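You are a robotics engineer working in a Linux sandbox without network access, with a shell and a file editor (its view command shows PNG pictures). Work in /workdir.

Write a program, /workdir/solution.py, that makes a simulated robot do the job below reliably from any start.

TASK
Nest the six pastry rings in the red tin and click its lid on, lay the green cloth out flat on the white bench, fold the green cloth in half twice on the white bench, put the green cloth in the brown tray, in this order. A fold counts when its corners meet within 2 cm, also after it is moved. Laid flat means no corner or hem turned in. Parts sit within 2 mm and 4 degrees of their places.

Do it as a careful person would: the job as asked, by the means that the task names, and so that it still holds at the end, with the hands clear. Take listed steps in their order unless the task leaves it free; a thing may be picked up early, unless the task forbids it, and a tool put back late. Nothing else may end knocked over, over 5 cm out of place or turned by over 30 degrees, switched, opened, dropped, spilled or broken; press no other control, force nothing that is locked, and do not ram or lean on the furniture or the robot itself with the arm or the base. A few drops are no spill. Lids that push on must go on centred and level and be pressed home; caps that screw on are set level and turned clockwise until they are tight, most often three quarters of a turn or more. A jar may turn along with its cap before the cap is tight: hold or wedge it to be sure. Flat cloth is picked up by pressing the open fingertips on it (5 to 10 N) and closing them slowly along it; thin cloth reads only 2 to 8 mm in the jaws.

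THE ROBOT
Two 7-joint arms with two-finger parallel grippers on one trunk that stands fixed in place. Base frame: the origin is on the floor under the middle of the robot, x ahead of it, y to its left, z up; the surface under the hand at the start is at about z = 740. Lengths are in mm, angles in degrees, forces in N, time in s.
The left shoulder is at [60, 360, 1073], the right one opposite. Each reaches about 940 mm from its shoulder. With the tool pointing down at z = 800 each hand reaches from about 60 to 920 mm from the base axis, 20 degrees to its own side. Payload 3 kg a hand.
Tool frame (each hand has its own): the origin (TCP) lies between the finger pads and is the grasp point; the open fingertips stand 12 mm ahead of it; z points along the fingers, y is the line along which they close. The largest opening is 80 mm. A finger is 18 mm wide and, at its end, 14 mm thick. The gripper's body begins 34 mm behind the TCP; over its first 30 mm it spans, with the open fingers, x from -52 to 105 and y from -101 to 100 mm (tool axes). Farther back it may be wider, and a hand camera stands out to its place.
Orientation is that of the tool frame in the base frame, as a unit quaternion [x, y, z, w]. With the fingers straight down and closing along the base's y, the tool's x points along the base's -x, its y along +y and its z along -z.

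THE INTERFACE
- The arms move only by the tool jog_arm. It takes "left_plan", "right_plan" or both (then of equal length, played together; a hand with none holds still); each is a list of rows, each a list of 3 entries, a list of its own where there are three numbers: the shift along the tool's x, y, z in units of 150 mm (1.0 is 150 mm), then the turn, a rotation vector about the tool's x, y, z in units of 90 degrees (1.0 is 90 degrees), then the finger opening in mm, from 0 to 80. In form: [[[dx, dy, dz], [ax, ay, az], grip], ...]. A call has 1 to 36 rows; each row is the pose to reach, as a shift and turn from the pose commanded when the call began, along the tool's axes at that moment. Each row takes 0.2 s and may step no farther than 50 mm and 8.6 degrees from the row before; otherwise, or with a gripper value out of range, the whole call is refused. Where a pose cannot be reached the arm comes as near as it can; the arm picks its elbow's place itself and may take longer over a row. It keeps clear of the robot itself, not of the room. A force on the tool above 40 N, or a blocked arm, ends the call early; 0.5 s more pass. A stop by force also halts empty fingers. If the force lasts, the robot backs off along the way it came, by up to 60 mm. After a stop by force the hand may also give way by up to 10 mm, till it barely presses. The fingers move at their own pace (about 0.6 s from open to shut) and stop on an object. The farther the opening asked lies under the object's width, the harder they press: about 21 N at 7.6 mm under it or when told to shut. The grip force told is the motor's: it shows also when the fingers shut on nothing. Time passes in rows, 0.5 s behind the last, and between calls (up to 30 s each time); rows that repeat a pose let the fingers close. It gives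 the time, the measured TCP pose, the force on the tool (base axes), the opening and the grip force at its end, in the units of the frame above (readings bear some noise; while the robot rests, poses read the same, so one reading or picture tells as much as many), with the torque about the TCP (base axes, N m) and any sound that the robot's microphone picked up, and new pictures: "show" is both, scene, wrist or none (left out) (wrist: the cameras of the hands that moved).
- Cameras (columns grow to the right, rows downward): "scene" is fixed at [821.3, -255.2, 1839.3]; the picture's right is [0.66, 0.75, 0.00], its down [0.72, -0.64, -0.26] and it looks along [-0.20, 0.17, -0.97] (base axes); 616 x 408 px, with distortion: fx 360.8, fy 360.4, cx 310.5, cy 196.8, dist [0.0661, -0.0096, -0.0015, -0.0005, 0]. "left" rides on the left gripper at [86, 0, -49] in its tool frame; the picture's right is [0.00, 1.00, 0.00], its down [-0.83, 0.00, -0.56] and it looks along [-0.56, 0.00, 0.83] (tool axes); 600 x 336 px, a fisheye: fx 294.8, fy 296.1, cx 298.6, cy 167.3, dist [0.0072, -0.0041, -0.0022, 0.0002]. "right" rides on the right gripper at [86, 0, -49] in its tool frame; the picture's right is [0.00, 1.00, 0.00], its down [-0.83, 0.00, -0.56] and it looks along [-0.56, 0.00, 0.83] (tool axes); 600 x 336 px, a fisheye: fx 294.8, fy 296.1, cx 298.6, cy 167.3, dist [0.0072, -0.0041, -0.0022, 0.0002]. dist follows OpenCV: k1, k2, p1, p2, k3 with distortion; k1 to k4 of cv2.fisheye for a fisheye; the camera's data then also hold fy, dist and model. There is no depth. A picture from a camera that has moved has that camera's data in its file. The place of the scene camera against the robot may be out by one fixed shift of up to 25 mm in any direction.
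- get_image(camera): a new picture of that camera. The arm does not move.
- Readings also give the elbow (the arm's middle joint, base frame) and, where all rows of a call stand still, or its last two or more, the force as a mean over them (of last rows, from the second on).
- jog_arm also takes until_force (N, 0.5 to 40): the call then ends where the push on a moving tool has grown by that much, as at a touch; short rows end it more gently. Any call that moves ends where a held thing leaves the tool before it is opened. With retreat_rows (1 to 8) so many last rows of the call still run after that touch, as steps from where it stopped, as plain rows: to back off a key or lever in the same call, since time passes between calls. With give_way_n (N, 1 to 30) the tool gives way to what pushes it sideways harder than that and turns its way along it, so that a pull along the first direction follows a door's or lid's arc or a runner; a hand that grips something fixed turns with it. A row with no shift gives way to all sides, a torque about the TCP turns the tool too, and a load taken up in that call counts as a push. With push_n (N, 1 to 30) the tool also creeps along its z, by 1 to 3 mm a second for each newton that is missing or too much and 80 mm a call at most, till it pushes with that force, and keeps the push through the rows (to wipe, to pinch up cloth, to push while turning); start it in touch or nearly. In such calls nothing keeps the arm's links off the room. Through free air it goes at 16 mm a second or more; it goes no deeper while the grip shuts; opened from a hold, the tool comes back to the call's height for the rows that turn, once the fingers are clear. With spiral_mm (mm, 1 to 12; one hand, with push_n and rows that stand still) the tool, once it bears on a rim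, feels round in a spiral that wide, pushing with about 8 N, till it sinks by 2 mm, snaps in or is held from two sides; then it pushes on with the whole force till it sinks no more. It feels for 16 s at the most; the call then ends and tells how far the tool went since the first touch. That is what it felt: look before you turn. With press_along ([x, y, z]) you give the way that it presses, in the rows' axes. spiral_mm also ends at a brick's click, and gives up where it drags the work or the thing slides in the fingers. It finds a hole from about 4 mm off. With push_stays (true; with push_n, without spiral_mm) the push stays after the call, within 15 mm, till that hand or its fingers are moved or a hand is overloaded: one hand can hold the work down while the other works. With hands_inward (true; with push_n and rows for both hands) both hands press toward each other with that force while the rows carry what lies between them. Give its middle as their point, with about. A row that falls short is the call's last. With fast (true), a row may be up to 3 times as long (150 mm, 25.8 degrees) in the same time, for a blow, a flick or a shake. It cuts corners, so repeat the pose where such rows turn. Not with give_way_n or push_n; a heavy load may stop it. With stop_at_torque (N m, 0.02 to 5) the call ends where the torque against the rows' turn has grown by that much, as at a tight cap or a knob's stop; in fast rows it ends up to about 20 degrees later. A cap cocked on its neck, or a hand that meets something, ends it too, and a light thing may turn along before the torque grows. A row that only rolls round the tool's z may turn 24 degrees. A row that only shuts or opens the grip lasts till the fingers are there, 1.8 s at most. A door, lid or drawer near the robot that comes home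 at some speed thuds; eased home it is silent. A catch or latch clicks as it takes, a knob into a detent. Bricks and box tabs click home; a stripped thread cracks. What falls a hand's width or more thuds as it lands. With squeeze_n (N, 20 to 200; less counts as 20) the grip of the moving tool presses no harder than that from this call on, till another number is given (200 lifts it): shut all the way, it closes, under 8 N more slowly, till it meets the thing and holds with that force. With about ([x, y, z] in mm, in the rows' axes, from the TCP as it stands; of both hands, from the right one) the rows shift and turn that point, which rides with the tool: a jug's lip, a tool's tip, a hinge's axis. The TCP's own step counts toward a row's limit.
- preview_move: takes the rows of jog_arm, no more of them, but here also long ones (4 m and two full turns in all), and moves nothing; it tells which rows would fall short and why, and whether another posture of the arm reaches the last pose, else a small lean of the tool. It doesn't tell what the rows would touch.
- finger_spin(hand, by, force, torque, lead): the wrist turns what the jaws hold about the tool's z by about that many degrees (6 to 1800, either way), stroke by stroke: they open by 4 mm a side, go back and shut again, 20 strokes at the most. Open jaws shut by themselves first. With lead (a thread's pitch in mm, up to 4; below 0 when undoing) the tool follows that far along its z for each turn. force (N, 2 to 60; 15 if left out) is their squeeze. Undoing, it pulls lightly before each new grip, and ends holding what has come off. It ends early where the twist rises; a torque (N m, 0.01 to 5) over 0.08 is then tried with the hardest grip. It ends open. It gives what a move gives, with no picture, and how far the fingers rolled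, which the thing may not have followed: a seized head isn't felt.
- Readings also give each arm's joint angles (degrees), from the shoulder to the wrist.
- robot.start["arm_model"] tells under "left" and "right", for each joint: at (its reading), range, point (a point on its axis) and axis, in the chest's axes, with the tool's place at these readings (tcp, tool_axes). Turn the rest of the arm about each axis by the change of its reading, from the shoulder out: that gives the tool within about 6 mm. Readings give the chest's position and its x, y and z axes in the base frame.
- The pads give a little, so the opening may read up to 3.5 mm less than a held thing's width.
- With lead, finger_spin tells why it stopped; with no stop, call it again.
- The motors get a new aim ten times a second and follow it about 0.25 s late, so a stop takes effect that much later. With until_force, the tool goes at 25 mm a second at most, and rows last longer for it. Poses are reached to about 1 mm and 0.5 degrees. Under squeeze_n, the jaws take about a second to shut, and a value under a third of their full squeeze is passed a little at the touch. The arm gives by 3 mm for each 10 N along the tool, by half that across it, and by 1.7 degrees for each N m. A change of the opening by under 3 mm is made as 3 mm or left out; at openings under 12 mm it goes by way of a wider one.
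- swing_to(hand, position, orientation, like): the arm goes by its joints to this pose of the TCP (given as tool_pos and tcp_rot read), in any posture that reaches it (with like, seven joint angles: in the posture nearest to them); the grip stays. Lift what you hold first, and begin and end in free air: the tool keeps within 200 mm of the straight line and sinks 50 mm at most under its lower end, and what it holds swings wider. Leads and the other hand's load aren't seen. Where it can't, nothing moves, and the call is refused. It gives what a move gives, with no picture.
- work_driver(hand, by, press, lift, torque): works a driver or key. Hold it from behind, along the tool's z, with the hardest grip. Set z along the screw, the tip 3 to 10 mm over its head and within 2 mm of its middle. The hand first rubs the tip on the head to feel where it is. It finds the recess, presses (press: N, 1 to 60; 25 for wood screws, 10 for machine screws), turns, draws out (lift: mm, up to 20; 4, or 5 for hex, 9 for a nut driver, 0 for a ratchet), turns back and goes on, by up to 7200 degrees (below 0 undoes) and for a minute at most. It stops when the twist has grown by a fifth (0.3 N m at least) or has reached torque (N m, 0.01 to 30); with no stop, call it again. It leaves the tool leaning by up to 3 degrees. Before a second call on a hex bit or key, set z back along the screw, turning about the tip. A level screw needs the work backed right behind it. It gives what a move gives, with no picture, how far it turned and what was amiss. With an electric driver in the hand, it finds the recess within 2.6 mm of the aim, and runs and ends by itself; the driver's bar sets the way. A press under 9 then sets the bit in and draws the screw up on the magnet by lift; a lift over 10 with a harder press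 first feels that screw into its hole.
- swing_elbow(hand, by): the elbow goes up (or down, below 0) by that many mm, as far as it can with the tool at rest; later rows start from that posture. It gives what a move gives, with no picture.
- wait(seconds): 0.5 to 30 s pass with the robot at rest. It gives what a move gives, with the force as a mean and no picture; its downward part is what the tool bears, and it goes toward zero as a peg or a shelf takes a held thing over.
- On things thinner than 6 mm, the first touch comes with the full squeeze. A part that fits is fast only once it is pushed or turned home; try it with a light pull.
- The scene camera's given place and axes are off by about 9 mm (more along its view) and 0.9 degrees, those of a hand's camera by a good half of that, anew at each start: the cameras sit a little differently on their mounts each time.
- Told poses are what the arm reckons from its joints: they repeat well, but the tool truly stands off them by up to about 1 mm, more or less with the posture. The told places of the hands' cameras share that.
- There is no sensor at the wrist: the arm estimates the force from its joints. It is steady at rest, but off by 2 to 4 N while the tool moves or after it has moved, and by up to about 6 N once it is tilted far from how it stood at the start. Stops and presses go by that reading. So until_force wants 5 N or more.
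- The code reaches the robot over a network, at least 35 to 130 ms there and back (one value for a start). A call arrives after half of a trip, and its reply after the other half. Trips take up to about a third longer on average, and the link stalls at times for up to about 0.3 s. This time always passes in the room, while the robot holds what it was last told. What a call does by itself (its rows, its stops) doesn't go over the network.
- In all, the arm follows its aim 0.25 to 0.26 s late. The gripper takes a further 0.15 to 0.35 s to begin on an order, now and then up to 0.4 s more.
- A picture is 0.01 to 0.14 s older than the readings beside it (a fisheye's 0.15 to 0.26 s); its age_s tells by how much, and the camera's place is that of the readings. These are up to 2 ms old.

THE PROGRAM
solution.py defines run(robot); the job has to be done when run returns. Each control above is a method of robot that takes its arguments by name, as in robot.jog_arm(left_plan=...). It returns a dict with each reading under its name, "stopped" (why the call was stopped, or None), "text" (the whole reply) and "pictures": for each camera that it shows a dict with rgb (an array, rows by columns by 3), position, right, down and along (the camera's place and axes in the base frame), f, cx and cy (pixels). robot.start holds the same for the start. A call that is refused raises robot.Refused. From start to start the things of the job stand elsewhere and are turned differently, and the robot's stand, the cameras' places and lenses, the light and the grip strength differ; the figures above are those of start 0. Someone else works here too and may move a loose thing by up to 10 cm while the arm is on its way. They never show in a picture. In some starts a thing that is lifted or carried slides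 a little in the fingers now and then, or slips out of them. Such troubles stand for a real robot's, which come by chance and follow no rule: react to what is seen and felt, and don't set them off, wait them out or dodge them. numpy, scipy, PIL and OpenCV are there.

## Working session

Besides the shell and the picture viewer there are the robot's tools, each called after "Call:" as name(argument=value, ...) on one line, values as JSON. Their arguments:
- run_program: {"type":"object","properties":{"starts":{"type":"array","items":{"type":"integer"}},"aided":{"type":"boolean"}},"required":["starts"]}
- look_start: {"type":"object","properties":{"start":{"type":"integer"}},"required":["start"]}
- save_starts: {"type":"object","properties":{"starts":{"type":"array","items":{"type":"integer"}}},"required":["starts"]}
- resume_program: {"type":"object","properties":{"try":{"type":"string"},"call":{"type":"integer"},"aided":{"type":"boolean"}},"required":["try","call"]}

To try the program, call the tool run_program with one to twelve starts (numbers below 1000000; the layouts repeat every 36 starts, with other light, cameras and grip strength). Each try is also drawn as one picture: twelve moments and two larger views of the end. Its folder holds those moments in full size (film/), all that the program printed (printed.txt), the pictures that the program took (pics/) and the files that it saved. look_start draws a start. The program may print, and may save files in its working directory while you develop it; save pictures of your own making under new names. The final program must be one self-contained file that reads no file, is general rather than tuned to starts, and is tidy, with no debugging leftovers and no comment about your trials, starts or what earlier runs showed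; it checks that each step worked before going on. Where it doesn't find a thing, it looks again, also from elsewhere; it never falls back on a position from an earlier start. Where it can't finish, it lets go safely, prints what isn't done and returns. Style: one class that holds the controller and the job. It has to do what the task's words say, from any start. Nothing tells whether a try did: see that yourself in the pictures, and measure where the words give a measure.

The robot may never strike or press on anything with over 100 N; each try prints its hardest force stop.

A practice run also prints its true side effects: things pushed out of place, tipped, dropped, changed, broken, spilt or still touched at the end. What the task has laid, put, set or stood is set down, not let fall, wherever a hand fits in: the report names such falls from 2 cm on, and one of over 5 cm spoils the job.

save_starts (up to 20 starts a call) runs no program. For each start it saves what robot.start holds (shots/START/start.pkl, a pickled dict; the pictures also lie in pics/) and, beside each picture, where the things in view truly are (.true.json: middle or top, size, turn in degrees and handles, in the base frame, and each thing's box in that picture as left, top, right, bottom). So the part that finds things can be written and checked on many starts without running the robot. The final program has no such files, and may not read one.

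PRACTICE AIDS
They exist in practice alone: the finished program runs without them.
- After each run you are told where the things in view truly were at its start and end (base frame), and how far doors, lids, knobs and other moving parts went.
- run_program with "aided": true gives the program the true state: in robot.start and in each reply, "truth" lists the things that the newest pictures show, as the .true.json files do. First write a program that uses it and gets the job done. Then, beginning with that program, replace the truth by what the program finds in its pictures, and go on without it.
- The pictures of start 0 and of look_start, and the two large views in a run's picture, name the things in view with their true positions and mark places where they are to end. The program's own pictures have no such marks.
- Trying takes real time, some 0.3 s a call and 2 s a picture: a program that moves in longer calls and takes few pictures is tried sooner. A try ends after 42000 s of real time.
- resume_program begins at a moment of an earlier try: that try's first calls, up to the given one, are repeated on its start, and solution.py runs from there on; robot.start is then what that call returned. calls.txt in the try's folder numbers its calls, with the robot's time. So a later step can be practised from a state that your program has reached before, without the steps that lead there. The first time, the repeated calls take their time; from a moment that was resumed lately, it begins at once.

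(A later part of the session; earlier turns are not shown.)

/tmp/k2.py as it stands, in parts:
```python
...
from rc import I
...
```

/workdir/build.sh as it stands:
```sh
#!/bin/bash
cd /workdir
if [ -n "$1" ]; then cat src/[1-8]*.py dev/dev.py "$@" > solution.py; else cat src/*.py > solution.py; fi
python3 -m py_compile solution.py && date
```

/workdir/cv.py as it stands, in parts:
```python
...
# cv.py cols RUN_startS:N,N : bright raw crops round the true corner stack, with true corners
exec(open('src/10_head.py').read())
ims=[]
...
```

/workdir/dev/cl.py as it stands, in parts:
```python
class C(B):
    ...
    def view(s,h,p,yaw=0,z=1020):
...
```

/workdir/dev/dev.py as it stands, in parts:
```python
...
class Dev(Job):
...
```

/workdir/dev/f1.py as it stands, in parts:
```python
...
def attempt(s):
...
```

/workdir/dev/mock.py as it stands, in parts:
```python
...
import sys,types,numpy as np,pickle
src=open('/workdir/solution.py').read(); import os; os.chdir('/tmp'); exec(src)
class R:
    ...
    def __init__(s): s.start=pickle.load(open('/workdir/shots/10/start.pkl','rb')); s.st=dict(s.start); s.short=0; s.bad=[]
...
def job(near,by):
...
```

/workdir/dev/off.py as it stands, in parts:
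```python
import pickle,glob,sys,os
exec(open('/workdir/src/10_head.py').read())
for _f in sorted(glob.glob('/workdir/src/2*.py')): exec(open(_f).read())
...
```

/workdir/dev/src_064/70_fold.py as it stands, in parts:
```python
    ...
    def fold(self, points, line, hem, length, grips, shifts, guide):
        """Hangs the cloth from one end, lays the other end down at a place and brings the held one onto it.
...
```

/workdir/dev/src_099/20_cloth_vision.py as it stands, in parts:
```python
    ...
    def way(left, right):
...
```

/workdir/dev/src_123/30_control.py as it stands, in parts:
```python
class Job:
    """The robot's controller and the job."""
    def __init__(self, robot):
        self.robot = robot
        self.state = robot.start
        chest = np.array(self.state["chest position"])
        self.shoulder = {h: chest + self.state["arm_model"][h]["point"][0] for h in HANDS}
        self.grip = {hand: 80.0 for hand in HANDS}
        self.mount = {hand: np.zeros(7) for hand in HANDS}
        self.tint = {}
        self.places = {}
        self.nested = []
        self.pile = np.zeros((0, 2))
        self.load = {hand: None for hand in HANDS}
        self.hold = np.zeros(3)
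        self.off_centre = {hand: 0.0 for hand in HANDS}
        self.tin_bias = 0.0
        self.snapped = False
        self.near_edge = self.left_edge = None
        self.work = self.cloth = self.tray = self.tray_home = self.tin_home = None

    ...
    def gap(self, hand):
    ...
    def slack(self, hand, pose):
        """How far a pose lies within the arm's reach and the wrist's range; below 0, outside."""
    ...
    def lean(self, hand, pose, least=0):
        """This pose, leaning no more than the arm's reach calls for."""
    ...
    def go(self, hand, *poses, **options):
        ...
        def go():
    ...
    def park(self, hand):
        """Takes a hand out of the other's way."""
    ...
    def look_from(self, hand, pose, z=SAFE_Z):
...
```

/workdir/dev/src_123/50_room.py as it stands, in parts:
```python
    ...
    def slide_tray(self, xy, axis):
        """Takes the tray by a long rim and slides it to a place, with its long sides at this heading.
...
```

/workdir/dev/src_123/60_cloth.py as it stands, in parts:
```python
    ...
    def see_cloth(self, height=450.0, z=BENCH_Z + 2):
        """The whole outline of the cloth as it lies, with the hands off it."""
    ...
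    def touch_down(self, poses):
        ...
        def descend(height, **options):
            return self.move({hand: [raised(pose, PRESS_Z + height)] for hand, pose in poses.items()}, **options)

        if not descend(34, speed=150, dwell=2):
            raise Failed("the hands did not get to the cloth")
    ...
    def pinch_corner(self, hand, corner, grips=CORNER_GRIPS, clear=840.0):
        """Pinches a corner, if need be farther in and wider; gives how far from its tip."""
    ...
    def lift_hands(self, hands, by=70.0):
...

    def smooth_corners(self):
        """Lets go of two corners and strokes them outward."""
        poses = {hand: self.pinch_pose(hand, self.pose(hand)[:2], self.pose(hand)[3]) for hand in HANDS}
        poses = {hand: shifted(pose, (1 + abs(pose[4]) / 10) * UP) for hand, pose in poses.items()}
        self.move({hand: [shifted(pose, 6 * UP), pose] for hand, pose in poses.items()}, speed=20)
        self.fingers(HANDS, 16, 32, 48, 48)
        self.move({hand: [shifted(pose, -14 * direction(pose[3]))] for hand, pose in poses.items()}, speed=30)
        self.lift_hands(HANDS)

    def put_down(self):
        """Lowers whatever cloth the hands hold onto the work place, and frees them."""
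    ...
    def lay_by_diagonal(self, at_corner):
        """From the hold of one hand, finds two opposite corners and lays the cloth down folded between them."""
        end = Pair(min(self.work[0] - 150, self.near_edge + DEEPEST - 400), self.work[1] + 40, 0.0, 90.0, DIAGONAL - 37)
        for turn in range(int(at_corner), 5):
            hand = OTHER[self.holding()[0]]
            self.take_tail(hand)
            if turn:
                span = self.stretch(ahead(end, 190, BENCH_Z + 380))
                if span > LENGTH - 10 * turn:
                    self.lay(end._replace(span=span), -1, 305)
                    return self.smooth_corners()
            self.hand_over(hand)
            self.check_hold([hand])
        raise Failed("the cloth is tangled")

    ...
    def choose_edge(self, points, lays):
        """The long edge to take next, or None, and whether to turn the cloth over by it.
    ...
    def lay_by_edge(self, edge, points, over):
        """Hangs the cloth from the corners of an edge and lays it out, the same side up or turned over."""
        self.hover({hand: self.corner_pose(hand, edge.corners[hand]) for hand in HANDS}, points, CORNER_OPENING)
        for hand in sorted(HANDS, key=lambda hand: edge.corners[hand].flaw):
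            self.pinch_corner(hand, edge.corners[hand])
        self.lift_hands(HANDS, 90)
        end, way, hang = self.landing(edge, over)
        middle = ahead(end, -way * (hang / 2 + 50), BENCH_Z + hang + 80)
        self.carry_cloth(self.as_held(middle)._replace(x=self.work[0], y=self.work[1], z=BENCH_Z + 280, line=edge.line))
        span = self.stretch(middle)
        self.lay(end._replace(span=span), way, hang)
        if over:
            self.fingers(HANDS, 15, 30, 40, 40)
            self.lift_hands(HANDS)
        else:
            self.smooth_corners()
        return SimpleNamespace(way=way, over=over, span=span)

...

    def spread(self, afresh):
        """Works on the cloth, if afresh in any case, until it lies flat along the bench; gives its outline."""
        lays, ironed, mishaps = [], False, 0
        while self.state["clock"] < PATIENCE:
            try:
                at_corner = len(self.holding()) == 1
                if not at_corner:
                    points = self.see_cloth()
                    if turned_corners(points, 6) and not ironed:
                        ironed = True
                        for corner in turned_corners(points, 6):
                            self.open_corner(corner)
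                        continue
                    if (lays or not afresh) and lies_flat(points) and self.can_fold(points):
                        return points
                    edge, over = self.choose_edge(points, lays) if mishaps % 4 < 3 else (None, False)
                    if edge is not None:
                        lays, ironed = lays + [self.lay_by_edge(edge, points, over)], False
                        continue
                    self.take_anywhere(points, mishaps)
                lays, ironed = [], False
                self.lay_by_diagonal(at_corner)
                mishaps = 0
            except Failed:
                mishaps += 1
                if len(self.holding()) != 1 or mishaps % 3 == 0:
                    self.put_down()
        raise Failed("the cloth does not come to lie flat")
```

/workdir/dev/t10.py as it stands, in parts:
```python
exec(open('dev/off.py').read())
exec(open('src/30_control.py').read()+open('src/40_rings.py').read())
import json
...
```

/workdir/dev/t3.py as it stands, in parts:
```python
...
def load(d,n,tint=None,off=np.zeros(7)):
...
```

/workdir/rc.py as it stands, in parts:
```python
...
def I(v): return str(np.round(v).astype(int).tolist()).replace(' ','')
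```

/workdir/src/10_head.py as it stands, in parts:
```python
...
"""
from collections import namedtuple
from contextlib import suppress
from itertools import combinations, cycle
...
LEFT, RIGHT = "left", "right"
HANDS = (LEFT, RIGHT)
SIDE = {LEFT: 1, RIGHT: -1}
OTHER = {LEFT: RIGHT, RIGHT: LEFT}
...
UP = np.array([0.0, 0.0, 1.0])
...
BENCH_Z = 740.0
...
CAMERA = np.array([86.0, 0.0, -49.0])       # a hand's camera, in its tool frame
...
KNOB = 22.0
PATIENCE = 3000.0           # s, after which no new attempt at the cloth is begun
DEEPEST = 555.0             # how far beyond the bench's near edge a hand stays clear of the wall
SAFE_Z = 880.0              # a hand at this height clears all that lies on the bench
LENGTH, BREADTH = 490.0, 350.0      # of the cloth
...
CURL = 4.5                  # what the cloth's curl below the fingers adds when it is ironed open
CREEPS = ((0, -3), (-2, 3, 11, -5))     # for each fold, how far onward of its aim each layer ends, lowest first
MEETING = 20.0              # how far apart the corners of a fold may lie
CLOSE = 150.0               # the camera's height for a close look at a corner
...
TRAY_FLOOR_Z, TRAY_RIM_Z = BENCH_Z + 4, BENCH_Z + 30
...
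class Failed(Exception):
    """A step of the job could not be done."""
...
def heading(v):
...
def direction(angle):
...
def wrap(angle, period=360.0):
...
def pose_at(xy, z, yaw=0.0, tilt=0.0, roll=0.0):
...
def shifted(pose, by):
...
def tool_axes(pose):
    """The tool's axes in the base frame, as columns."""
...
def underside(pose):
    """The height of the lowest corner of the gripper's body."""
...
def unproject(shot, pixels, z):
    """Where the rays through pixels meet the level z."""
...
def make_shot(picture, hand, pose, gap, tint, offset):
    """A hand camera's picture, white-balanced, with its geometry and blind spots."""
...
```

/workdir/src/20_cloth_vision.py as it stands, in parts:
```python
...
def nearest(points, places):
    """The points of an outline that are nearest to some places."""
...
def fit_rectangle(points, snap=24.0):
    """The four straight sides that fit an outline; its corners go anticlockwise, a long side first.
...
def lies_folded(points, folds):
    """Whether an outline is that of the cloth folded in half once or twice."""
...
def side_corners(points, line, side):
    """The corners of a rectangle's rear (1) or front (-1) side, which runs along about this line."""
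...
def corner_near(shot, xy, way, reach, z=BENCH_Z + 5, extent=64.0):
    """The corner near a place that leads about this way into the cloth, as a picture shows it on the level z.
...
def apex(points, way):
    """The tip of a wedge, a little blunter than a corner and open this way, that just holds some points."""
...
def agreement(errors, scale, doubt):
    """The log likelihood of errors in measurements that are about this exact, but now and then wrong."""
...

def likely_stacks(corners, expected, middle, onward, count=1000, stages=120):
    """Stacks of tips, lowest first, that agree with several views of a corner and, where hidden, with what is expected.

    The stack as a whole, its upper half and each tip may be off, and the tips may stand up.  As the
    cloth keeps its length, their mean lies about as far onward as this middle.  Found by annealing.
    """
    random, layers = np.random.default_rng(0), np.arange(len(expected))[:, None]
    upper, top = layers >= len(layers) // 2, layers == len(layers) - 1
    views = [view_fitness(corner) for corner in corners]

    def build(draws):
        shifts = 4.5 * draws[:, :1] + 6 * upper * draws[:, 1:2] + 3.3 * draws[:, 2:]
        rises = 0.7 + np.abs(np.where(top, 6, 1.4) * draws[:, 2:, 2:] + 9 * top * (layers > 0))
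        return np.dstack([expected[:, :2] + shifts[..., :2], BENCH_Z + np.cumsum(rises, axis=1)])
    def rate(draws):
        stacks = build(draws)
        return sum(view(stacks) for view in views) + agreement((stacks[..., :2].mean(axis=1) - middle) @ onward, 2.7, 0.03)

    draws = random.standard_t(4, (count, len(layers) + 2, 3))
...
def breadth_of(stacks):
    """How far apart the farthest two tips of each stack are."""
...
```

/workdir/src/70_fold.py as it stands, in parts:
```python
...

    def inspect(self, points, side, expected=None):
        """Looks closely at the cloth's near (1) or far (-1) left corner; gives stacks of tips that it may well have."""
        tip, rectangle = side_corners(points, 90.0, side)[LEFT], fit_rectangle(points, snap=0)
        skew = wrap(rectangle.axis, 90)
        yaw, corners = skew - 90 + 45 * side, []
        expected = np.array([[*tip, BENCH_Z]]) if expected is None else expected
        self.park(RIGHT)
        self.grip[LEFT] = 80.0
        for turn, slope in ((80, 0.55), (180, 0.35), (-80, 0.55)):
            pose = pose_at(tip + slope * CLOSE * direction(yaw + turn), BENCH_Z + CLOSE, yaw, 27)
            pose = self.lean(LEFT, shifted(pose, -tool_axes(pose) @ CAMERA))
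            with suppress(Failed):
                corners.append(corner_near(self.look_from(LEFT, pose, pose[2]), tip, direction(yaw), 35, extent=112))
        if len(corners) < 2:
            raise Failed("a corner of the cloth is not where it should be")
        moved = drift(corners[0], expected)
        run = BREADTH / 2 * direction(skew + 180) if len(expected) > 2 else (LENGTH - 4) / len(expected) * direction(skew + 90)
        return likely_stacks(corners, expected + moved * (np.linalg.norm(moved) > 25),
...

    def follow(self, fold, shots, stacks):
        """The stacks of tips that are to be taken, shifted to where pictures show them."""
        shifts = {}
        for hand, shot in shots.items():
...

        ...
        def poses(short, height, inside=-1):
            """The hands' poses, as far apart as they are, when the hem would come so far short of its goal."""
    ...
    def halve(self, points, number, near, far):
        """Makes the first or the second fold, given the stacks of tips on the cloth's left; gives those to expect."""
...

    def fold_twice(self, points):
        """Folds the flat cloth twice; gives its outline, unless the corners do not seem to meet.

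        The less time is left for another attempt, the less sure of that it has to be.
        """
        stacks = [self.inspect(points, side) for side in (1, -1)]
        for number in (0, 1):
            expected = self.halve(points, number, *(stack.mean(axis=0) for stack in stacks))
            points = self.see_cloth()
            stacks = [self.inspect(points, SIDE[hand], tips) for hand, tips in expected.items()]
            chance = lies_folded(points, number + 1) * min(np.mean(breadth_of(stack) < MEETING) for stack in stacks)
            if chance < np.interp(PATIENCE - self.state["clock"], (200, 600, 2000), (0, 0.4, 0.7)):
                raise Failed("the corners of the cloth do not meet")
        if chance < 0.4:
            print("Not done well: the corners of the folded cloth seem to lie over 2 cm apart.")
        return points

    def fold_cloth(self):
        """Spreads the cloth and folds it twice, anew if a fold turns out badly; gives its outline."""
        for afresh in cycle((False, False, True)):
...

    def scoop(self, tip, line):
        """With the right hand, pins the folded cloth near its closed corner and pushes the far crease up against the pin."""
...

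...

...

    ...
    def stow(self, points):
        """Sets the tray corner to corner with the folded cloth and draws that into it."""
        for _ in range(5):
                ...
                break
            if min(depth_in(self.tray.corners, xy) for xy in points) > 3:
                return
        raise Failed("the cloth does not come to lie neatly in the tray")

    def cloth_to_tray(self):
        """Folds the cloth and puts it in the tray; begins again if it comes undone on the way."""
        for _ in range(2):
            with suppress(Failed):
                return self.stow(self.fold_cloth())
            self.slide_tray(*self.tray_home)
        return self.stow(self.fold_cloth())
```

```bash
cd /workdir && cat > /tmp/e2.py <<'E'
def rep(f,a,b):
    f='/workdir/src/'+f; s=open(f).read(); assert s.count(a)==1,(f,a,s.count(a)); open(f,'w').write(s.replace(a,b))
def between(f,a,b,new):
    f='/workdir/src/'+f; s=open(f).read(); i=s.index(a); j=s.index(b,i) if b else len(s); open(f,'w').write(s[:i]+new+s[j:])
V='20_cloth_vision.py'
rep(V,"def likely_stacks(corners, expected, middle, onward, count=1000, stages=120):","def likely_stacks(corners, expected, onward, means, count=1000, stages=120):")
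rep(V,"""    The stack as a whole, its upper half and each tip may be off, and the tips may stand up.  As the
    cloth keeps its length, their mean lies about as far onward as this middle.  Found by annealing.
""","""    The stack as a whole, its upper half and each tip may be off, and the tips may stand up.  As the cloth
    keeps its length, the two tips of each hem lie, in the mean, about so far onward.  Found by annealing.
""")
rep(V,"""        return sum(view(stacks) for view in views) + agreement((stacks[..., :2].mean(axis=1) - middle) @ onward, 2.7, 0.03)
""","""        errors = (stacks + stacks[:, ::-1])[:, :len(means), :2] @ onward / 2 - means
        return sum(view(stacks) for view in views) + agreement(errors, 2.6, 0.03).sum(axis=1)
""")
H='10_head.py'
rep(H,"from collections import namedtuple\n","import time\nfrom collections import namedtuple\n")
rep(H,"PATIENCE = 3000.0           # s, after which no new attempt at the cloth is begun\n","PATIENCE = 9000.0           # s by the robot's clock, after which no new attempt at the cloth is begun\nREAL_PATIENCE = 36000.0     # the same in real time\n")
rep(H,"CREEPS = ((0, -3), (-2, 3, 11, -5))     # for each fold, how far onward of its aim each layer ends, lowest first\n",
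"CREEPS = ((0, -2), (2, -1, 12, -1))     # for each fold, how far onward of its aim each layer ends, lowest first\n"
"HALVES = {1: (486.0,), 2: (242.5,), 4: (173.5, 177.0)}      # by the number of layers: from crease to tip, outermost hem first\n")
F='70_fold.py'
between(F,"    def inspect(","    def follow(",'''    def inspect(self, points, side, expected=None, hand=LEFT, floor=BENCH_Z):
        """Looks closely at the cloth's near (1) or far (-1) left corner; gives stacks of tips that it may well have."""
        tip, skew = side_corners(points, 90.0, side)[LEFT], wrap(fit_rectangle(points).axis, 90)
        yaw, corners = skew - 90 + 45 * side, []
        self.park(OTHER[hand])
        self.grip[hand] = 80.0
        for turn, slope in ((80, 0.55), (180, 0.35), (-80, 0.55)):
            pose = pose_at(tip + slope * CLOSE * direction(yaw + turn), floor + CLOSE, yaw, 27)
            pose = self.lean(hand, shifted(pose, -tool_axes(pose) @ CAMERA))
            with suppress(Failed):
                shot = self.look_from(hand, pose, pose[2])
                shot.eye = shot.eye - (floor - BENCH_Z) * UP
                corners.append(corner_near(shot, tip, direction(yaw), 35, extent=112))
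        if len(corners) < 2:
            raise Failed("a corner of the cloth is not where it should be")
        expected = np.array([[*tip, BENCH_Z]]) if expected is None else expected
        moved = np.r_[tip - apex(expected[:, :2], direction(yaw)), 0.0]
        halves, onward = HALVES[len(expected)], direction(skew + (180 if len(expected) > 2 else 90))
        behind = tip - (halves[0] + 15) * onward + np.outer(range(20, 60, 4), np.sqrt(2) * direction(yaw) + onward)
        crease = np.median(nearest(points, behind) @ onward)
        return likely_stacks(corners, expected + moved * (np.linalg.norm(moved) > 25), onward, crease + np.array(halves))

    def check_corners(self, stacks, rigour, neat=True):
        """Gives the chance that the corners meet; it has to be the greater, the more time is left for another attempt."""
        chance = neat * min(np.mean(breadth_of(stack) < MEETING) for stack in stacks)
        if chance < rigour * np.interp(self.time_left(), (200, 700, 2000, 6000), (0, 0.3, 0.58, 0.74)):
            raise Failed("the corners of the cloth do not meet")
        return chance

''')
between(F,"    def fold_twice(","    def scoop(",'''    def fold_twice(self, points):
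        """Folds the flat cloth twice; gives its outline and the stacks of tips that it may well have."""
        stacks = [self.inspect(points, side) for side in (1, -1)]
        for number, rigour in enumerate((0.6, 1.0)):
            expected = self.halve(points, number, *(stack.mean(axis=0) for stack in stacks))
            points = self.see_cloth()
            stacks = [self.inspect(points, SIDE[hand], tips) for hand, tips in expected.items()]
            self.check_corners(stacks, rigour, lies_folded(points, number + 1))
        return points, stacks[0]

    def fold_cloth(self):
        """Spreads the cloth and folds it twice, anew if a fold turns out badly."""
        for afresh in cycle((False, False, True)):
            points = self.spread(afresh)
            with suppress(Failed):
                return self.fold_twice(points)
            self.put_down()

''')
rep(F,'''        """Sets the tray corner to corner with the folded cloth and draws that into it."""''','''        """Sets the tray corner to corner with the folded cloth and draws that into it; gives its outline there."""''')
rep(F,"""for xy in points) > 3:
                return
""","""for xy in points) > 3:
                return points
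""")
between(F,"    def cloth_to_tray(",None,'''    def cloth_to_tray(self):
        """Folds the cloth and puts it in the tray; begins again if it comes undone on the way."""
        while True:
            points, stack = self.fold_cloth()
            with suppress(Failed):
                points = self.stow(points)
                with suppress(Failed):
                    stack = self.inspect(points, 1, stack.mean(axis=0), RIGHT, TRAY_FLOOR_Z)
                if self.check_corners([stack], 0.45) < 0.3:
                    print("Not done well: the corners of the folded cloth seem to lie over 2 cm apart.")
                return
            self.slide_tray(*self.tray_home)
''')
C='60_cloth.py'
rep(C,'while self.state["clock"] < PATIENCE:','while self.time_left() > 0:')
rep(C,'''    def spread(self, afresh):''','''    def time_left(self):
        """For how long, by the robot's clock, new attempts at the cloth may still be begun."""
        clock = self.state["clock"]
        return min(PATIENCE, REAL_PATIENCE * clock / (time.monotonic() - self.began)) - clock

    def spread(self, afresh):''')
rep(C,'raise Failed("the cloth does not come to lie flat")','raise Failed("no time is left to lay the cloth flat again")')
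rep(C,'''    def smooth_corners(self):
        """Lets go of two corners and strokes them outward."""''','''    def smooth_corners(self, layers):
        """Lets go of two corners, so many layers thick, and strokes them outward."""''')
rep(C,"shifted(pose, (1 + abs(pose[4]) / 10) * UP)","shifted(pose, (1.1 * layers + abs(pose[4]) / 10) * UP)")
rep(C,"for hand, pose in poses.items()}, speed=30)\n        self.lift_hands(HANDS)","for hand, pose in poses.items()},\n                  speed=25, until_force=18)\n        self.lift_hands(HANDS)")
rep(C,"return self.smooth_corners()","return self.smooth_corners(2)")
rep(C,"            self.smooth_corners()\n","            self.smooth_corners(1)\n")
rep(C,"if span > LENGTH - 10 * turn:","if span > end.span - 28 - 5.5 * turn ** 2:")
rep(C,"            self.pinch_corner(hand, edge.corners[hand])\n","            self.pinch_corner(hand, edge.corners[hand])\n            self.go(hand, shifted(self.pose(hand), 5 * UP))\n")
rep('30_control.py',"        self.state = robot.start\n","        self.state = robot.start\n        self.began = time.monotonic()\n")
E
python3 /tmp/e2.py; cat > /tmp/k7.py <<'E'
exec(open('/tmp/k2.py').read())
import sys
B=[];E=[];D=[]
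for c in cs:
    if len(c.true)!=int(sys.argv[1]): continue
    for q in c.corners: q.hems=np.array([direction(heading(q.way)+t) for t in (-45,45)])
    visible_tips=lambda q:q.vis
    skew=wrap(fit_rectangle(c.points).axis,90); e=c.expected; tip=c.tip
    if int(c.name[:3])>=180 and len(c.true)==4: e=e+np.outer([-4,4,-1,-4],[1,0,0])
    moved=np.r_[tip-apex(e[:,:2],c.way),0.]
    halves,onward=HALVES[len(e)],direction(skew+(180 if len(e)>2 else 90))
    crease=np.median(nearest(c.points,tip-(halves[0]+15)*onward+np.outer(range(20,60,4),np.sqrt(2)*c.way+onward))@onward)
    D.append((c.true+c.true[::-1])[:len(halves),:2]@onward/2-crease-halves)
    s=likely_stacks(c.corners,e+moved*(np.linalg.norm(moved)>25),onward,crease+np.array(halves)); b=breadth_of(s); t=breadth_of(c.true)
    print(c.name[:3],f"{t:.0f}/{np.median(b):.0f}/{np.mean(b<20):.2f}"+'m'*int(np.linalg.norm(moved)>25),end='  '); B.append((np.mean(b<20)-(t<20))**2); E.append(np.abs(s.mean(0)-c.true))
print(np.mean(B),np.median(E,0).round(1).tolist(),I(np.transpose(D)))
E
time (python3 /tmp/k7.py 2 > /tmp/o1 & python3 /tmp/k7.py 4 > /tmp/o2; wait); cat /tmp/o1 /tmp/o2
```

```text
144 11/10/1.00  144 17/17/0.96  147 3/6/0.99  147 9/9/1.00  148 23/22/0.10  148 17/19/0.79  150 53/51/0.13m  150 28/28/0.26  152 10/7/1.00  152 68/65/0.00m  153 9/10/1.00  153 7/11/1.00  154 13/12/1.00  154 11/9/1.00  157 19/19/0.64  157 25/24/0.00  165 6/10/0.99  165 33/31/0.00  173 9/9/1.00  173 22/24/0.17  180 23/18/0.86  180 42/45/0.00  180 5/9/0.99  180 10/13/0.97  181 5/9/1.00  181 25/16/0.99  183 21/21/0.07  183 16/16/0.87  186 12/13/0.90  186 21/29/0.00  187 24/21/0.34  187 17/17/0.92  188 15/15/1.00  188 9/8/1.00  192 14/13/1.00  192 3/7/0.99  192 14/15/0.99  192 11/12/1.00  195 6/9/0.99  195 19/15/0.94  195 24/23/0.38  195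 7/9/1.00  197 17/21/0.36  197 14/13/1.00  199 19/23/0.23  199 10/13/0.94  199 12/19/0.60  199 28/26/0.00m  0.07225835416666666 [[1.9, 1.1, 1.2], [1.5, 1.5, 1.5]] [[0,0,0,3,0,-2,-5,-10,0,-50,0,-5,-3,2,0,2,0,-1,1,-2,0,-14,4,-2,2,-3,-25,-12,-1,-5,1,2,-2,3,1,1,1,-5,-1,1,-14,-2,-2,-1,2,6,3,-1]]
144 27/25/0.06  147 30/29/0.00  148 33/34/0.00  150 56/22/0.21m  154 19/19/0.67  157 36/34/0.00  165 24/30/0.00  173 28/30/0.05  181 19/24/0.13  186 25/24/0.00  187 30/19/0.63  188 28/21/0.40  192 15/16/0.93  192 17/17/0.84  195 16/16/0.92  197 44/41/0.00  199 25/23/0.07  0.08950264705882352 [[2.7, 1.7, 0.5], [4.7, 3.3, 1.1], [1.0, 2.4, 1.6], [0.8, 1.0, 1.1]] [[-2,-4,-1,-4,0,-1,-3,-7,3,2,-4,0,1,3,1,-2,-2],[-1,0,-3,-7,4,-1,5,-2,6,0,-3,3,0,-1,1,0,-4]]
real	0m21.111s
user	0m35.023s
sys	0m1.044s
```

```bash
cd /workdir && cat /tmp/m7.py; cat dev/dev.py | head -80; cat dev/cd.py | head -70; cat dev/h0.py
```

```text
exec(open('/workdir/dev/mock.py').read())
import time
pic=pickle.load(open('/workdir/shots/10/start.pkl','rb'))['pictures']['left']
def render(s,h):
    pose=s.pose(h); A=tool_axes(pose); p=dict(pic,position=pose[:3]+A@CAMERA,right=A@[0,1,0],down=A@[-.829,0,-.559],along=A@[-.559,0,.829],rgb=np.full((336,600,3),200,np.uint8))
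    shot=make_shot(p,h,pose,s.gap(h),np.ones(3),np.full(7,1e-9))
    xy=unproject(shot,np.indices((336,600))[::-1].transpose(1,2,0),742.)[...,:2]-s.mid
    m=(np.abs(xy@direction(s.ang))<s.L/2)&(np.abs(xy@direction(s.ang+90))<s.B/2); p['rgb'][m]=(40,140,90)
    return make_shot(p,h,pose,s.gap(h),np.ones(3),np.full(7,1e-9))
globals()['mapimg']=lambda *a:None; Dev.last=None; Dev.limit=9999; Dev.until=0; Dev.variant=0
for near,by,dx,ang in ((320,-10,0,88),(470,-60,20,85),(220,-110,-80,92),(420,-110,10,93)):
    s=job(near,by); s.work=s.cloth=np.array([np.clip(near+220,600,660),max(by+30,0)],float); s.places['tin'][1]=by+550
    s.mid=np.array([s.work[0]+dx,75.]); s.ang=ang; s.L,s.B=490,350; s.shoot=lambda h:render(s,h)
    hv=s.halve; pn=s.pinch
    def pinch(poses,pins):
        print('  pinch',*poses.values()); pn(poses,pins)
        if s.number==0: s.mid=s.mid+direction(ang)*(122-s.fold.drawn); s.L=246
        else: s.mid=s.mid+direction(ang+90)*87; s.B=176
    s.pinch=pinch; fo=s.fold_over
    def fold_over(f,*a): s.fold=f; r=fo(f,*a); print('  end',s.pose(LEFT),s.pose(RIGHT),*[I(v) for v in r.values()]); return r
    s.fold_over=fold_over
    p=s.see_cloth(); t=s.state['clock']; print(near,lies_flat(p),s.can_fold(p))
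    try: s.fold_twice(p)
    except Failed as e: print('Failed',e)
    print(' time',s.state['clock']-t,'bad',len(s.robot.bad),sorted(s.robot.bad)[:2])


import pickle, time, traceback
np.set_printoptions(precision=1, suppress=True, linewidth=220)
def log(*a):
    with open('log.txt','a') as f: print(*a,file=f)
def tname(n): return n.replace(' pastry ring','').replace('red tin lid','lid').replace('red tin','tin').replace('green cloth','cloth')
class Dev(Job):
    n=0
    def __init__(s,robot):
        super().__init__(robot); s.T={}; s.see(robot.start); s.t0=time.time()
    def see(s,r):
        for t in r.get('truth') or []: s.T[tname(t['name'])]=t
    def log(s,*a): log(f"[{s.state['clock']:.0f}s p{s.n}]",*a)
    def jog(s,plans,**o):
        super().jog(plans,**o)
        for l in s.state['text'].split('\n'):
            if not l.startswith(('left_','right_','chest','clock','left joints allow','right joints allow','stops so far','hardest press')) and 'as much as was asked' not in l: s.log('  !',l[:200])
    def shoot(s,hand):
        real=s.robot.get_image; box={}
        class P:
            def get_image(_,camera):
                box['r']=real(camera=camera); return box['r']
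        rob=s.robot; s.robot=P()
        try: shot=super().shoot(hand)
        finally: s.robot=rob
        s.n+=1; s.see(box['r']); shot.n=s.n
        pickle.dump((box['r']['pictures'][hand],box['r'].get('truth'),dict(hand=hand,pose=shot.pose,gap=s.gap(hand),tint=s.tint[hand],mount=s.mount[hand])),open(f'p{s.n:03d}_{hand}.pkl','wb'))
        return shot
    def scene(s):
        r=s.robot.get_image(camera='scene'); s.n+=1; s.see(r)
        pickle.dump((r['pictures']['scene'],r.get('truth'),{}),open(f'p{s.n:03d}_scene.pkl','wb'))
def traced(name,show=lambda s,a,r:''):
    f=getattr(Job,name)
    def g(s,*a,**k):
        try: r=f(s,*a,**k)
        except Failed as e:
            s.log(name,'FAILED',e); raise
        s.log(name,*[x for x in a if isinstance(x,str)],show(s,a,r)); return r
    setattr(Dev,name,g)
def guarded(s,f):
    try: f()
    except Failed as e: s.log('FAILED',e); print('FAILED',e)
    except Exception: s.log(traceback.format_exc()); print(traceback.format_exc().strip().split("\n")[-1][:150])
    s.log('END real',int(time.time()-s.t0))
def own(s):
    c=s.T.get('cloth')
    if not c: return ''
    o=np.array(c['own_corners']); d=np.linalg.norm(o[:,None]-o,axis=2); n=np.sort(d,axis=1)
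    return f"own {[[int(round(v)) for v in p] for p in o]} nn {n[:,1].max():.0f} all {d.max():.0f} open {c['lies_open']} top {c['top_z']:.0f}".replace(', ',',')
def mapimg(s,shot,points=None):
    rgb=pickle.load(open(f'p{shot.n:03d}_{shot.hand}.pkl','rb'))[0]['rgb']
    im=map_of(shot,np.ascontiguousarray(rgb[...,::-1]))
    if points is not None:
        for c in find_corners(points): cv2.circle(im,tuple(int(v) for v in to_cells(c.tip)),4,(0,255,255),1)
    for p in (s.T.get('cloth') or {}).get('own_corners',[]): cv2.drawMarker(im,tuple(int(v) for v in to_cells(p)),(0,0,255),cv2.MARKER_CROSS,5,1)
    cv2.imwrite(f'm{shot.n:03d}.jpg',im[:400,130:650][::-1,::-1])
_shoot=Dev.shoot
def shoot(s,hand):
    s.last=_shoot(s,hand); return s.last
Dev.shoot=shoot
def rs(r): return f"mid {r.middle} ax {r.axis:.0f} L {r.lengths} B {r.breadths} rough {r.rough:.0f} blunt {r.blunt:.0f}"
def see_show(s,a,r):
    r=r[0]
    mapimg(s,s.last,r)
    if r is None: return 'none'
    return f"area {area(r)/1e3:.0f} "+' '.join(f"({c.tip[0]:.0f},{c.tip[1]:.0f} a{c.angle:.0f} b{c.blunt:.0f})" for c in find_corners(r))+'\n      '+rs(fit_rectangle(r))+'\n      '+own(s)
traced('cloth_outline',see_show)
def G(s): return f"gaps {s.gap(LEFT)} {s.gap(RIGHT)}"
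def F(s,h): return np.array(s.state[h+'_contact_force'])
_jog=Dev.jog
def jog(s,plans,**o):
    _jog(s,plans,**o)
    if 'push_n' in o and 'press_along' not in o and list(plans.values())[0][-1][2]==0: s.log('pinch',*[f"{x} {s.pose(x)} Fz {F(s,x)[2]:.0f} gap {s.gap(x)}" for x in plans])
Dev.jog=jog
traced('stretch',lambda s,a,r:f"{r:.0f} {G(s)} F {F(s,LEFT)} {F(s,RIGHT)}")
traced('trail',lambda s,a,r:f"{a[1]:.0f} gap {s.gap(a[0])}")
traced('lay',lambda s,a,r:f"{G(s)} {s.pose(LEFT)} {s.pose(RIGHT)}")
traced('slide_tin',lambda s,a,r:f"{s.places['tin']}")
traced('find_tray',lambda s,a,r:rs(s.tray)+f" true {s.T.get('brown tray',{}).get('centre')}")
traced('make_room',lambda s,a,r:f"work {s.work} near {s.near_edge:.0f} left {s.left_edge:.0f}")
traced('choose_edge',lambda s,a,r:'none' if r[0] is None else f"{r[0].corners[LEFT].tip} {r[0].corners[RIGHT].tip} way {r[0].way} flaw {r[0].flaw:.0f} {'OVER' if r[1] else ''}")
traced('open_corner',lambda s,a,r:f'{a[0].tip} {a[0].size:.0f}')
for _n in ('put_down','lay_by_diagonal','lay_by_edge','take_anywhere','fold_over','stow','slide_tray','spread'): traced(_n)
_seam=seam_contrast
def seam_contrast(shot,start,along):
    r=_seam(shot,start,along); log(f'   seam p{shot.n} {start} {heading(along):.0f} {r:.3f}'); return r
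MOUNTS={27:([4.58,-3.06,6.69,.52,-.66,.04,.32],[-2.85,-2.75,8.06,-.21,.23,-.01,.33]),11:([.93,1.96,-12.39,-.07,.4,-.62,.09],[4.05,3.38,.16,-.43,.86,.04,.12])}
def resumed(robot,st=None,mount=None):
    s=Dev(robot); s.scene()
    s.mount={h:np.array(m,float) for h,m in zip(HANDS,mount or MOUNTS[st])}
    for h in HANDS: s.grip[h]=80. if s.gap(h)>12 else 0.
    b=s.T['white bench']['top']; s.near_edge=b[0]-340; s.left_edge=b[1]+610
    t=s.T.get('tin') or s.T['lid']; s.places={'tin':np.r_[t['centre'][:2],BENCH_Z]}; s.places['lid']=s.places['tin']; s.nested=[*RINGS,'lid']
    c=np.array(s.T['brown tray']['centre'][:2] if 'brown tray' in s.T else s.T['shift tray']['top'][:2]); s.tray_home=(np.array([b[0]-140,b[1]-400.]),0.)
    s.tray=SimpleNamespace(middle=c,axis=0.,corners=c+np.array([[-160,-125],[160,-125],[160,125],[-160,125.]]))
    s.work=np.array([max(s.near_edge+190,600),max(b[1]+30,0)],float); s.tin_home=np.array([s.near_edge+200,b[1]+250.]); s.cloth=np.array(s.T['cloth']['centre'][:2])
    return s
_carry=Job.move_pair
def move_pair(s,*a,**k):
    r=_carry(s,*a,**k)
    if getattr(s,'verbose',0): s.scene(); s.log('  carry',np.array(a[-1][:5]),G(s),own(s))
    return r
Job.move_pair=move_pair
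def J(s): return ' '.join(str([int(q) for q in s.state[h+'_joint angles']]).replace(' ','') for h in HANDS)
_init=Dev.__init__
def init(s,robot): _init(s,robot); Dev.me=s; s.stroke=8.; s.peel=12.; s.k1=(29.,54.); s.scoop_pitch=11.
Dev.__init__=init
def rel(s,line):
    o=oc(s); f=direction(line-90); l=direction(line); d=np.linalg.norm(o[:,None]-o,axis=2)
    return f"(v,u,z) {[[round((q-o[0])[:2]@f),round((q-o[0])[:2]@l),round(q[2])] for q in o]} nn {np.sort(d,axis=1)[:,1].max():.0f} all {d.max():.0f}".replace(', ',',')
def side_views(s,xy,yaws,hand=LEFT):
    s.grip[hand]=80.
    for yaw in yaws:
        p=pose_at(np.array(xy)-25*direction(yaw),795,yaw); s.look_from(hand,p,z=800)
def corner_views(s,tag,hand,tip,yaw0,views):
    s.park(OTHER[hand]); s.grip[hand]=80.; ns=[]
    for dy,tilt,z,d in views:
        yaw=yaw0+dy; m=s.bearing(hand,tip)-SIDE[hand]*45; yaw=m+wrap(yaw-m)
        p=pose_at(tip,z,yaw,tilt); p[:2]-=(tool_axes(p)@CAMERA)[:2]+d*direction(yaw)
        if s.slack(hand,p)<5: ns.append(0); continue
        ns.append(s.look_from(hand,p,z=808).n)
    s.go(hand,s.lean(hand,raised(s.pose(hand),860)))
    s.log('VIEWS',tag,hand,ns,tip,round(yaw0))
def stack(s):
    o=oc(s); d=np.linalg.norm(o[:,None]-o,axis=2); r=o[np.argsort(o[:,2])]
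    k=[[round(q[0]-r[0,0]),round(q[1]-r[0,1]),round(q[2]-BENCH_Z)] for q in o]
    return f"{k} at {r[0,:2].round()} nn {np.sort(d,axis=1)[:,1].max():.0f} all {d.max():.0f} top {s.T['cloth']['top_z']-BENCH_Z:.0f}".replace(', ',',')
def I(v): return str(np.round(v).astype(int).tolist()).replace(' ','')
def named(s):
    """L,T near (base, top of fold 1); l,t far"""
    o=oc(s); k=s.names; top=s.T['cloth']['top_z']-BENCH_Z
    L,T,l,t=(o[k[n]] for n in 'LTlt'); Z=np.array([0,0,BENCH_Z])
    d=np.linalg.norm(o[:,None]-o,axis=2)
    if np.linalg.norm(L-l)>200: return f"L{I(L-Z)} T-L{I(T-L)} l{I(l-Z)} t-l{I(t-l)} nn {max(np.linalg.norm(T-L),np.linalg.norm(t-l)):.0f} top {top:.0f}"
    return f"L{I(L-Z)} T{I(T-L)} t{I(t-L)} l{I(l-L)} all {d.max():.0f} top {top:.0f}"
def name_corners(s):
    o=oc(s); k=lambda d:int(np.argmax(o[:,:2]@np.array(d)))
    s.names=dict(L=k([-1,1]),T=k([-1,-1]),l=k([1,1]),t=k([1,-1]))
def mark(s,*a):
    s.log('MARK',*a)
    if getattr(s,'loud',0): print(f"[{s.state['clock']:.0f}]",*a)
def after(name,f):
    g=getattr(Dev,name)
    def h(s,*a,**k):
        r=g(s,*a,**k)
        if s.T: f(s,a,r)
        return r
    setattr(Dev,name,h)
after('spread',lambda s,a,r:(s.scene(),mark(s,'flat',own(s))))
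after('iron',lambda s,a,r:len(a[0])==2 and s.log('  ironed',named(s)))
after('stow',lambda s,a,r:mark(s,'stowed',named(s)))
after('make_room',lambda s,a,r:s.log('MOUNT',[np.round(s.mount[h],2).tolist() for h in HANDS]))
_lf=lies_folded
def lies_folded(p,n):
    r=_lf(p,n); log('   lies_folded',n,r,rs(fit_rectangle(p,snap=0))); return r
def whole(s):
    s.do(); s.scene()
    if s.T: mark(s,'end',stack(s)); print('end',stack(s))
```

```bash
cd /workdir && df -h /workdir | tail -1 && ./build.sh && cat > /tmp/m8.py <<'E'
m=open('/workdir/dev/mock.py').read().replace("exec(src)","exec(src+'\\nclass Dev(Job):\\n    def __init__(s,r): Job.__init__(s,r); Dev.me=s\\n')")
exec(m); np.set_printoptions(precision=0,suppress=True)
pic=pickle.load(open('/workdir/shots/10/start.pkl','rb'))['pictures']['left']
def render(s,h):
    pose=s.pose(h); A=tool_axes(pose); p=dict(pic,position=pose[:3]+A@CAMERA,right=A@[0,1,0],down=A@[-.829,0,-.559],along=A@[-.559,0,.829],rgb=np.full((336,600,3),200,np.uint8))
    shot=make_shot(p,h,pose,s.gap(h),np.ones(3),np.full(7,1e-9))
    xy=unproject(shot,np.indices((336,600))[::-1].transpose(1,2,0),s.z)[...,:2]-s.mid
    m=(np.abs(xy@direction(s.ang))<s.L/2)&(np.abs(xy@direction(s.ang+90))<s.B/2); p['rgb'][m]=(40,140,90)
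    if s.z>745 and pose[2]<850: print('   view',h,pose,round(s.slack(h,pose)),round(underside(pose)))
    return make_shot(p,h,pose,s.gap(h),np.ones(3),np.full(7,1e-9))
for near,by,dx,ang in eval(sys.argv[1]):
    s=job(near,by); s.work=s.cloth=np.array([np.clip(near+220,600,660),max(by+30,0)],float); s.places['tin'][1]=by+550
    s.mid=np.array([s.work[0]+dx,75.]); s.ang=ang; s.L,s.B=490,350; s.shoot=lambda h:render(s,h); s.z=742.; s.tray_home=(s.tray.middle,0.)
    p=s.see_cloth(); s.lay_by_edge(s.choose_edge(p,[])[0],p,False); print('time left',s.time_left())
    pn=s.pinch
    def pinch(poses,pins):
        pn(poses,pins)
        if s.fold.number==0: s.mid=s.mid+direction(ang)*(122-s.fold.drawn); s.L=246
        else: s.mid=s.mid+direction(ang+90)*87; s.B=176
    s.pinch=pinch; fo=s.fold_over; cc=s.check_corners; di=s.draw_in
    def fold_over(f,*a): s.fold=f; return fo(f,*a)
    def check(st,r,n=True): print('  chance',cc(st,0,n),st[0].mean(0).ravel()); return 1
    def slide(xy,ax): s.tray=SimpleNamespace(middle=xy,axis=ax,corners=np.array([xy+i*160*direction(ax)+j*125*direction(ax+90) for i,j in((1,1),(-1,1),(-1,-1),(1,-1))]))
    def draw(p): di(p); s.mid=s.tray.middle; s.z=748.
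    s.fold_over=fold_over; s.check_corners=check; s.slide_tray=slide; s.draw_in=draw
    t=s.state['clock']; s.cloth_to_tray()
    print(' time',s.state['clock']-t,'bad',len(s.robot.bad),sorted(s.robot.bad)[:2])
E
time (timeout 200 python3 /tmp/m8.py "[(470,-60,0,88)]" > /tmp/o1 2>&1 & timeout 200 python3 /tmp/m8.py "[(220,-110,-10,92)]" > /tmp/o2 2>&1; wait); cat /tmp/o1 /tmp/o2
```

```text
/dev/vda        252G   13G   69G  16% /
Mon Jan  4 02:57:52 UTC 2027
time left 8947.8
  chance 0.994 [490. 111. 741. 487. 114. 743.]
  chance 0.95 [488. 110. 741. 488. 112. 743. 486. 109. 744. 489. 112. 747.]
   view right [ 798. -203.  811.  -41.   18.   14.] 42 803
   view right [ 693. -210.  811.  -47.   27.    0.] 93 818
   view right [ 679. -314.  811.  -47.   27.    0.] 109 818
  chance 0.979 [ 696. -213.  742.  694. -210.  743.  693. -215.  745.  693. -209.  747.]
 time 231.00000000000006 bad 0 []
time left 8952.2
  chance 0.987 [418. 113. 741. 414. 115. 743.]
  chance 0.955 [417. 112. 741. 415. 113. 743. 414. 113. 744. 416. 113. 747.]
   view right [ 748. -178.  811.  -43.   27.   -0.] 28 818
   view right [ 644. -192.  811.  -43.   27.    0.] 102 818
   view right [ 638. -297.  811.  -43.   27.   -0.] 122 818
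  chance 0.978 [ 646. -195.  741.  644. -194.  743.  644. -195.  744.  644. -192.  747.]
 time 227.0 bad 0 []
real	0m18.915s
user	0m36.521s
sys	0m0.810s
```

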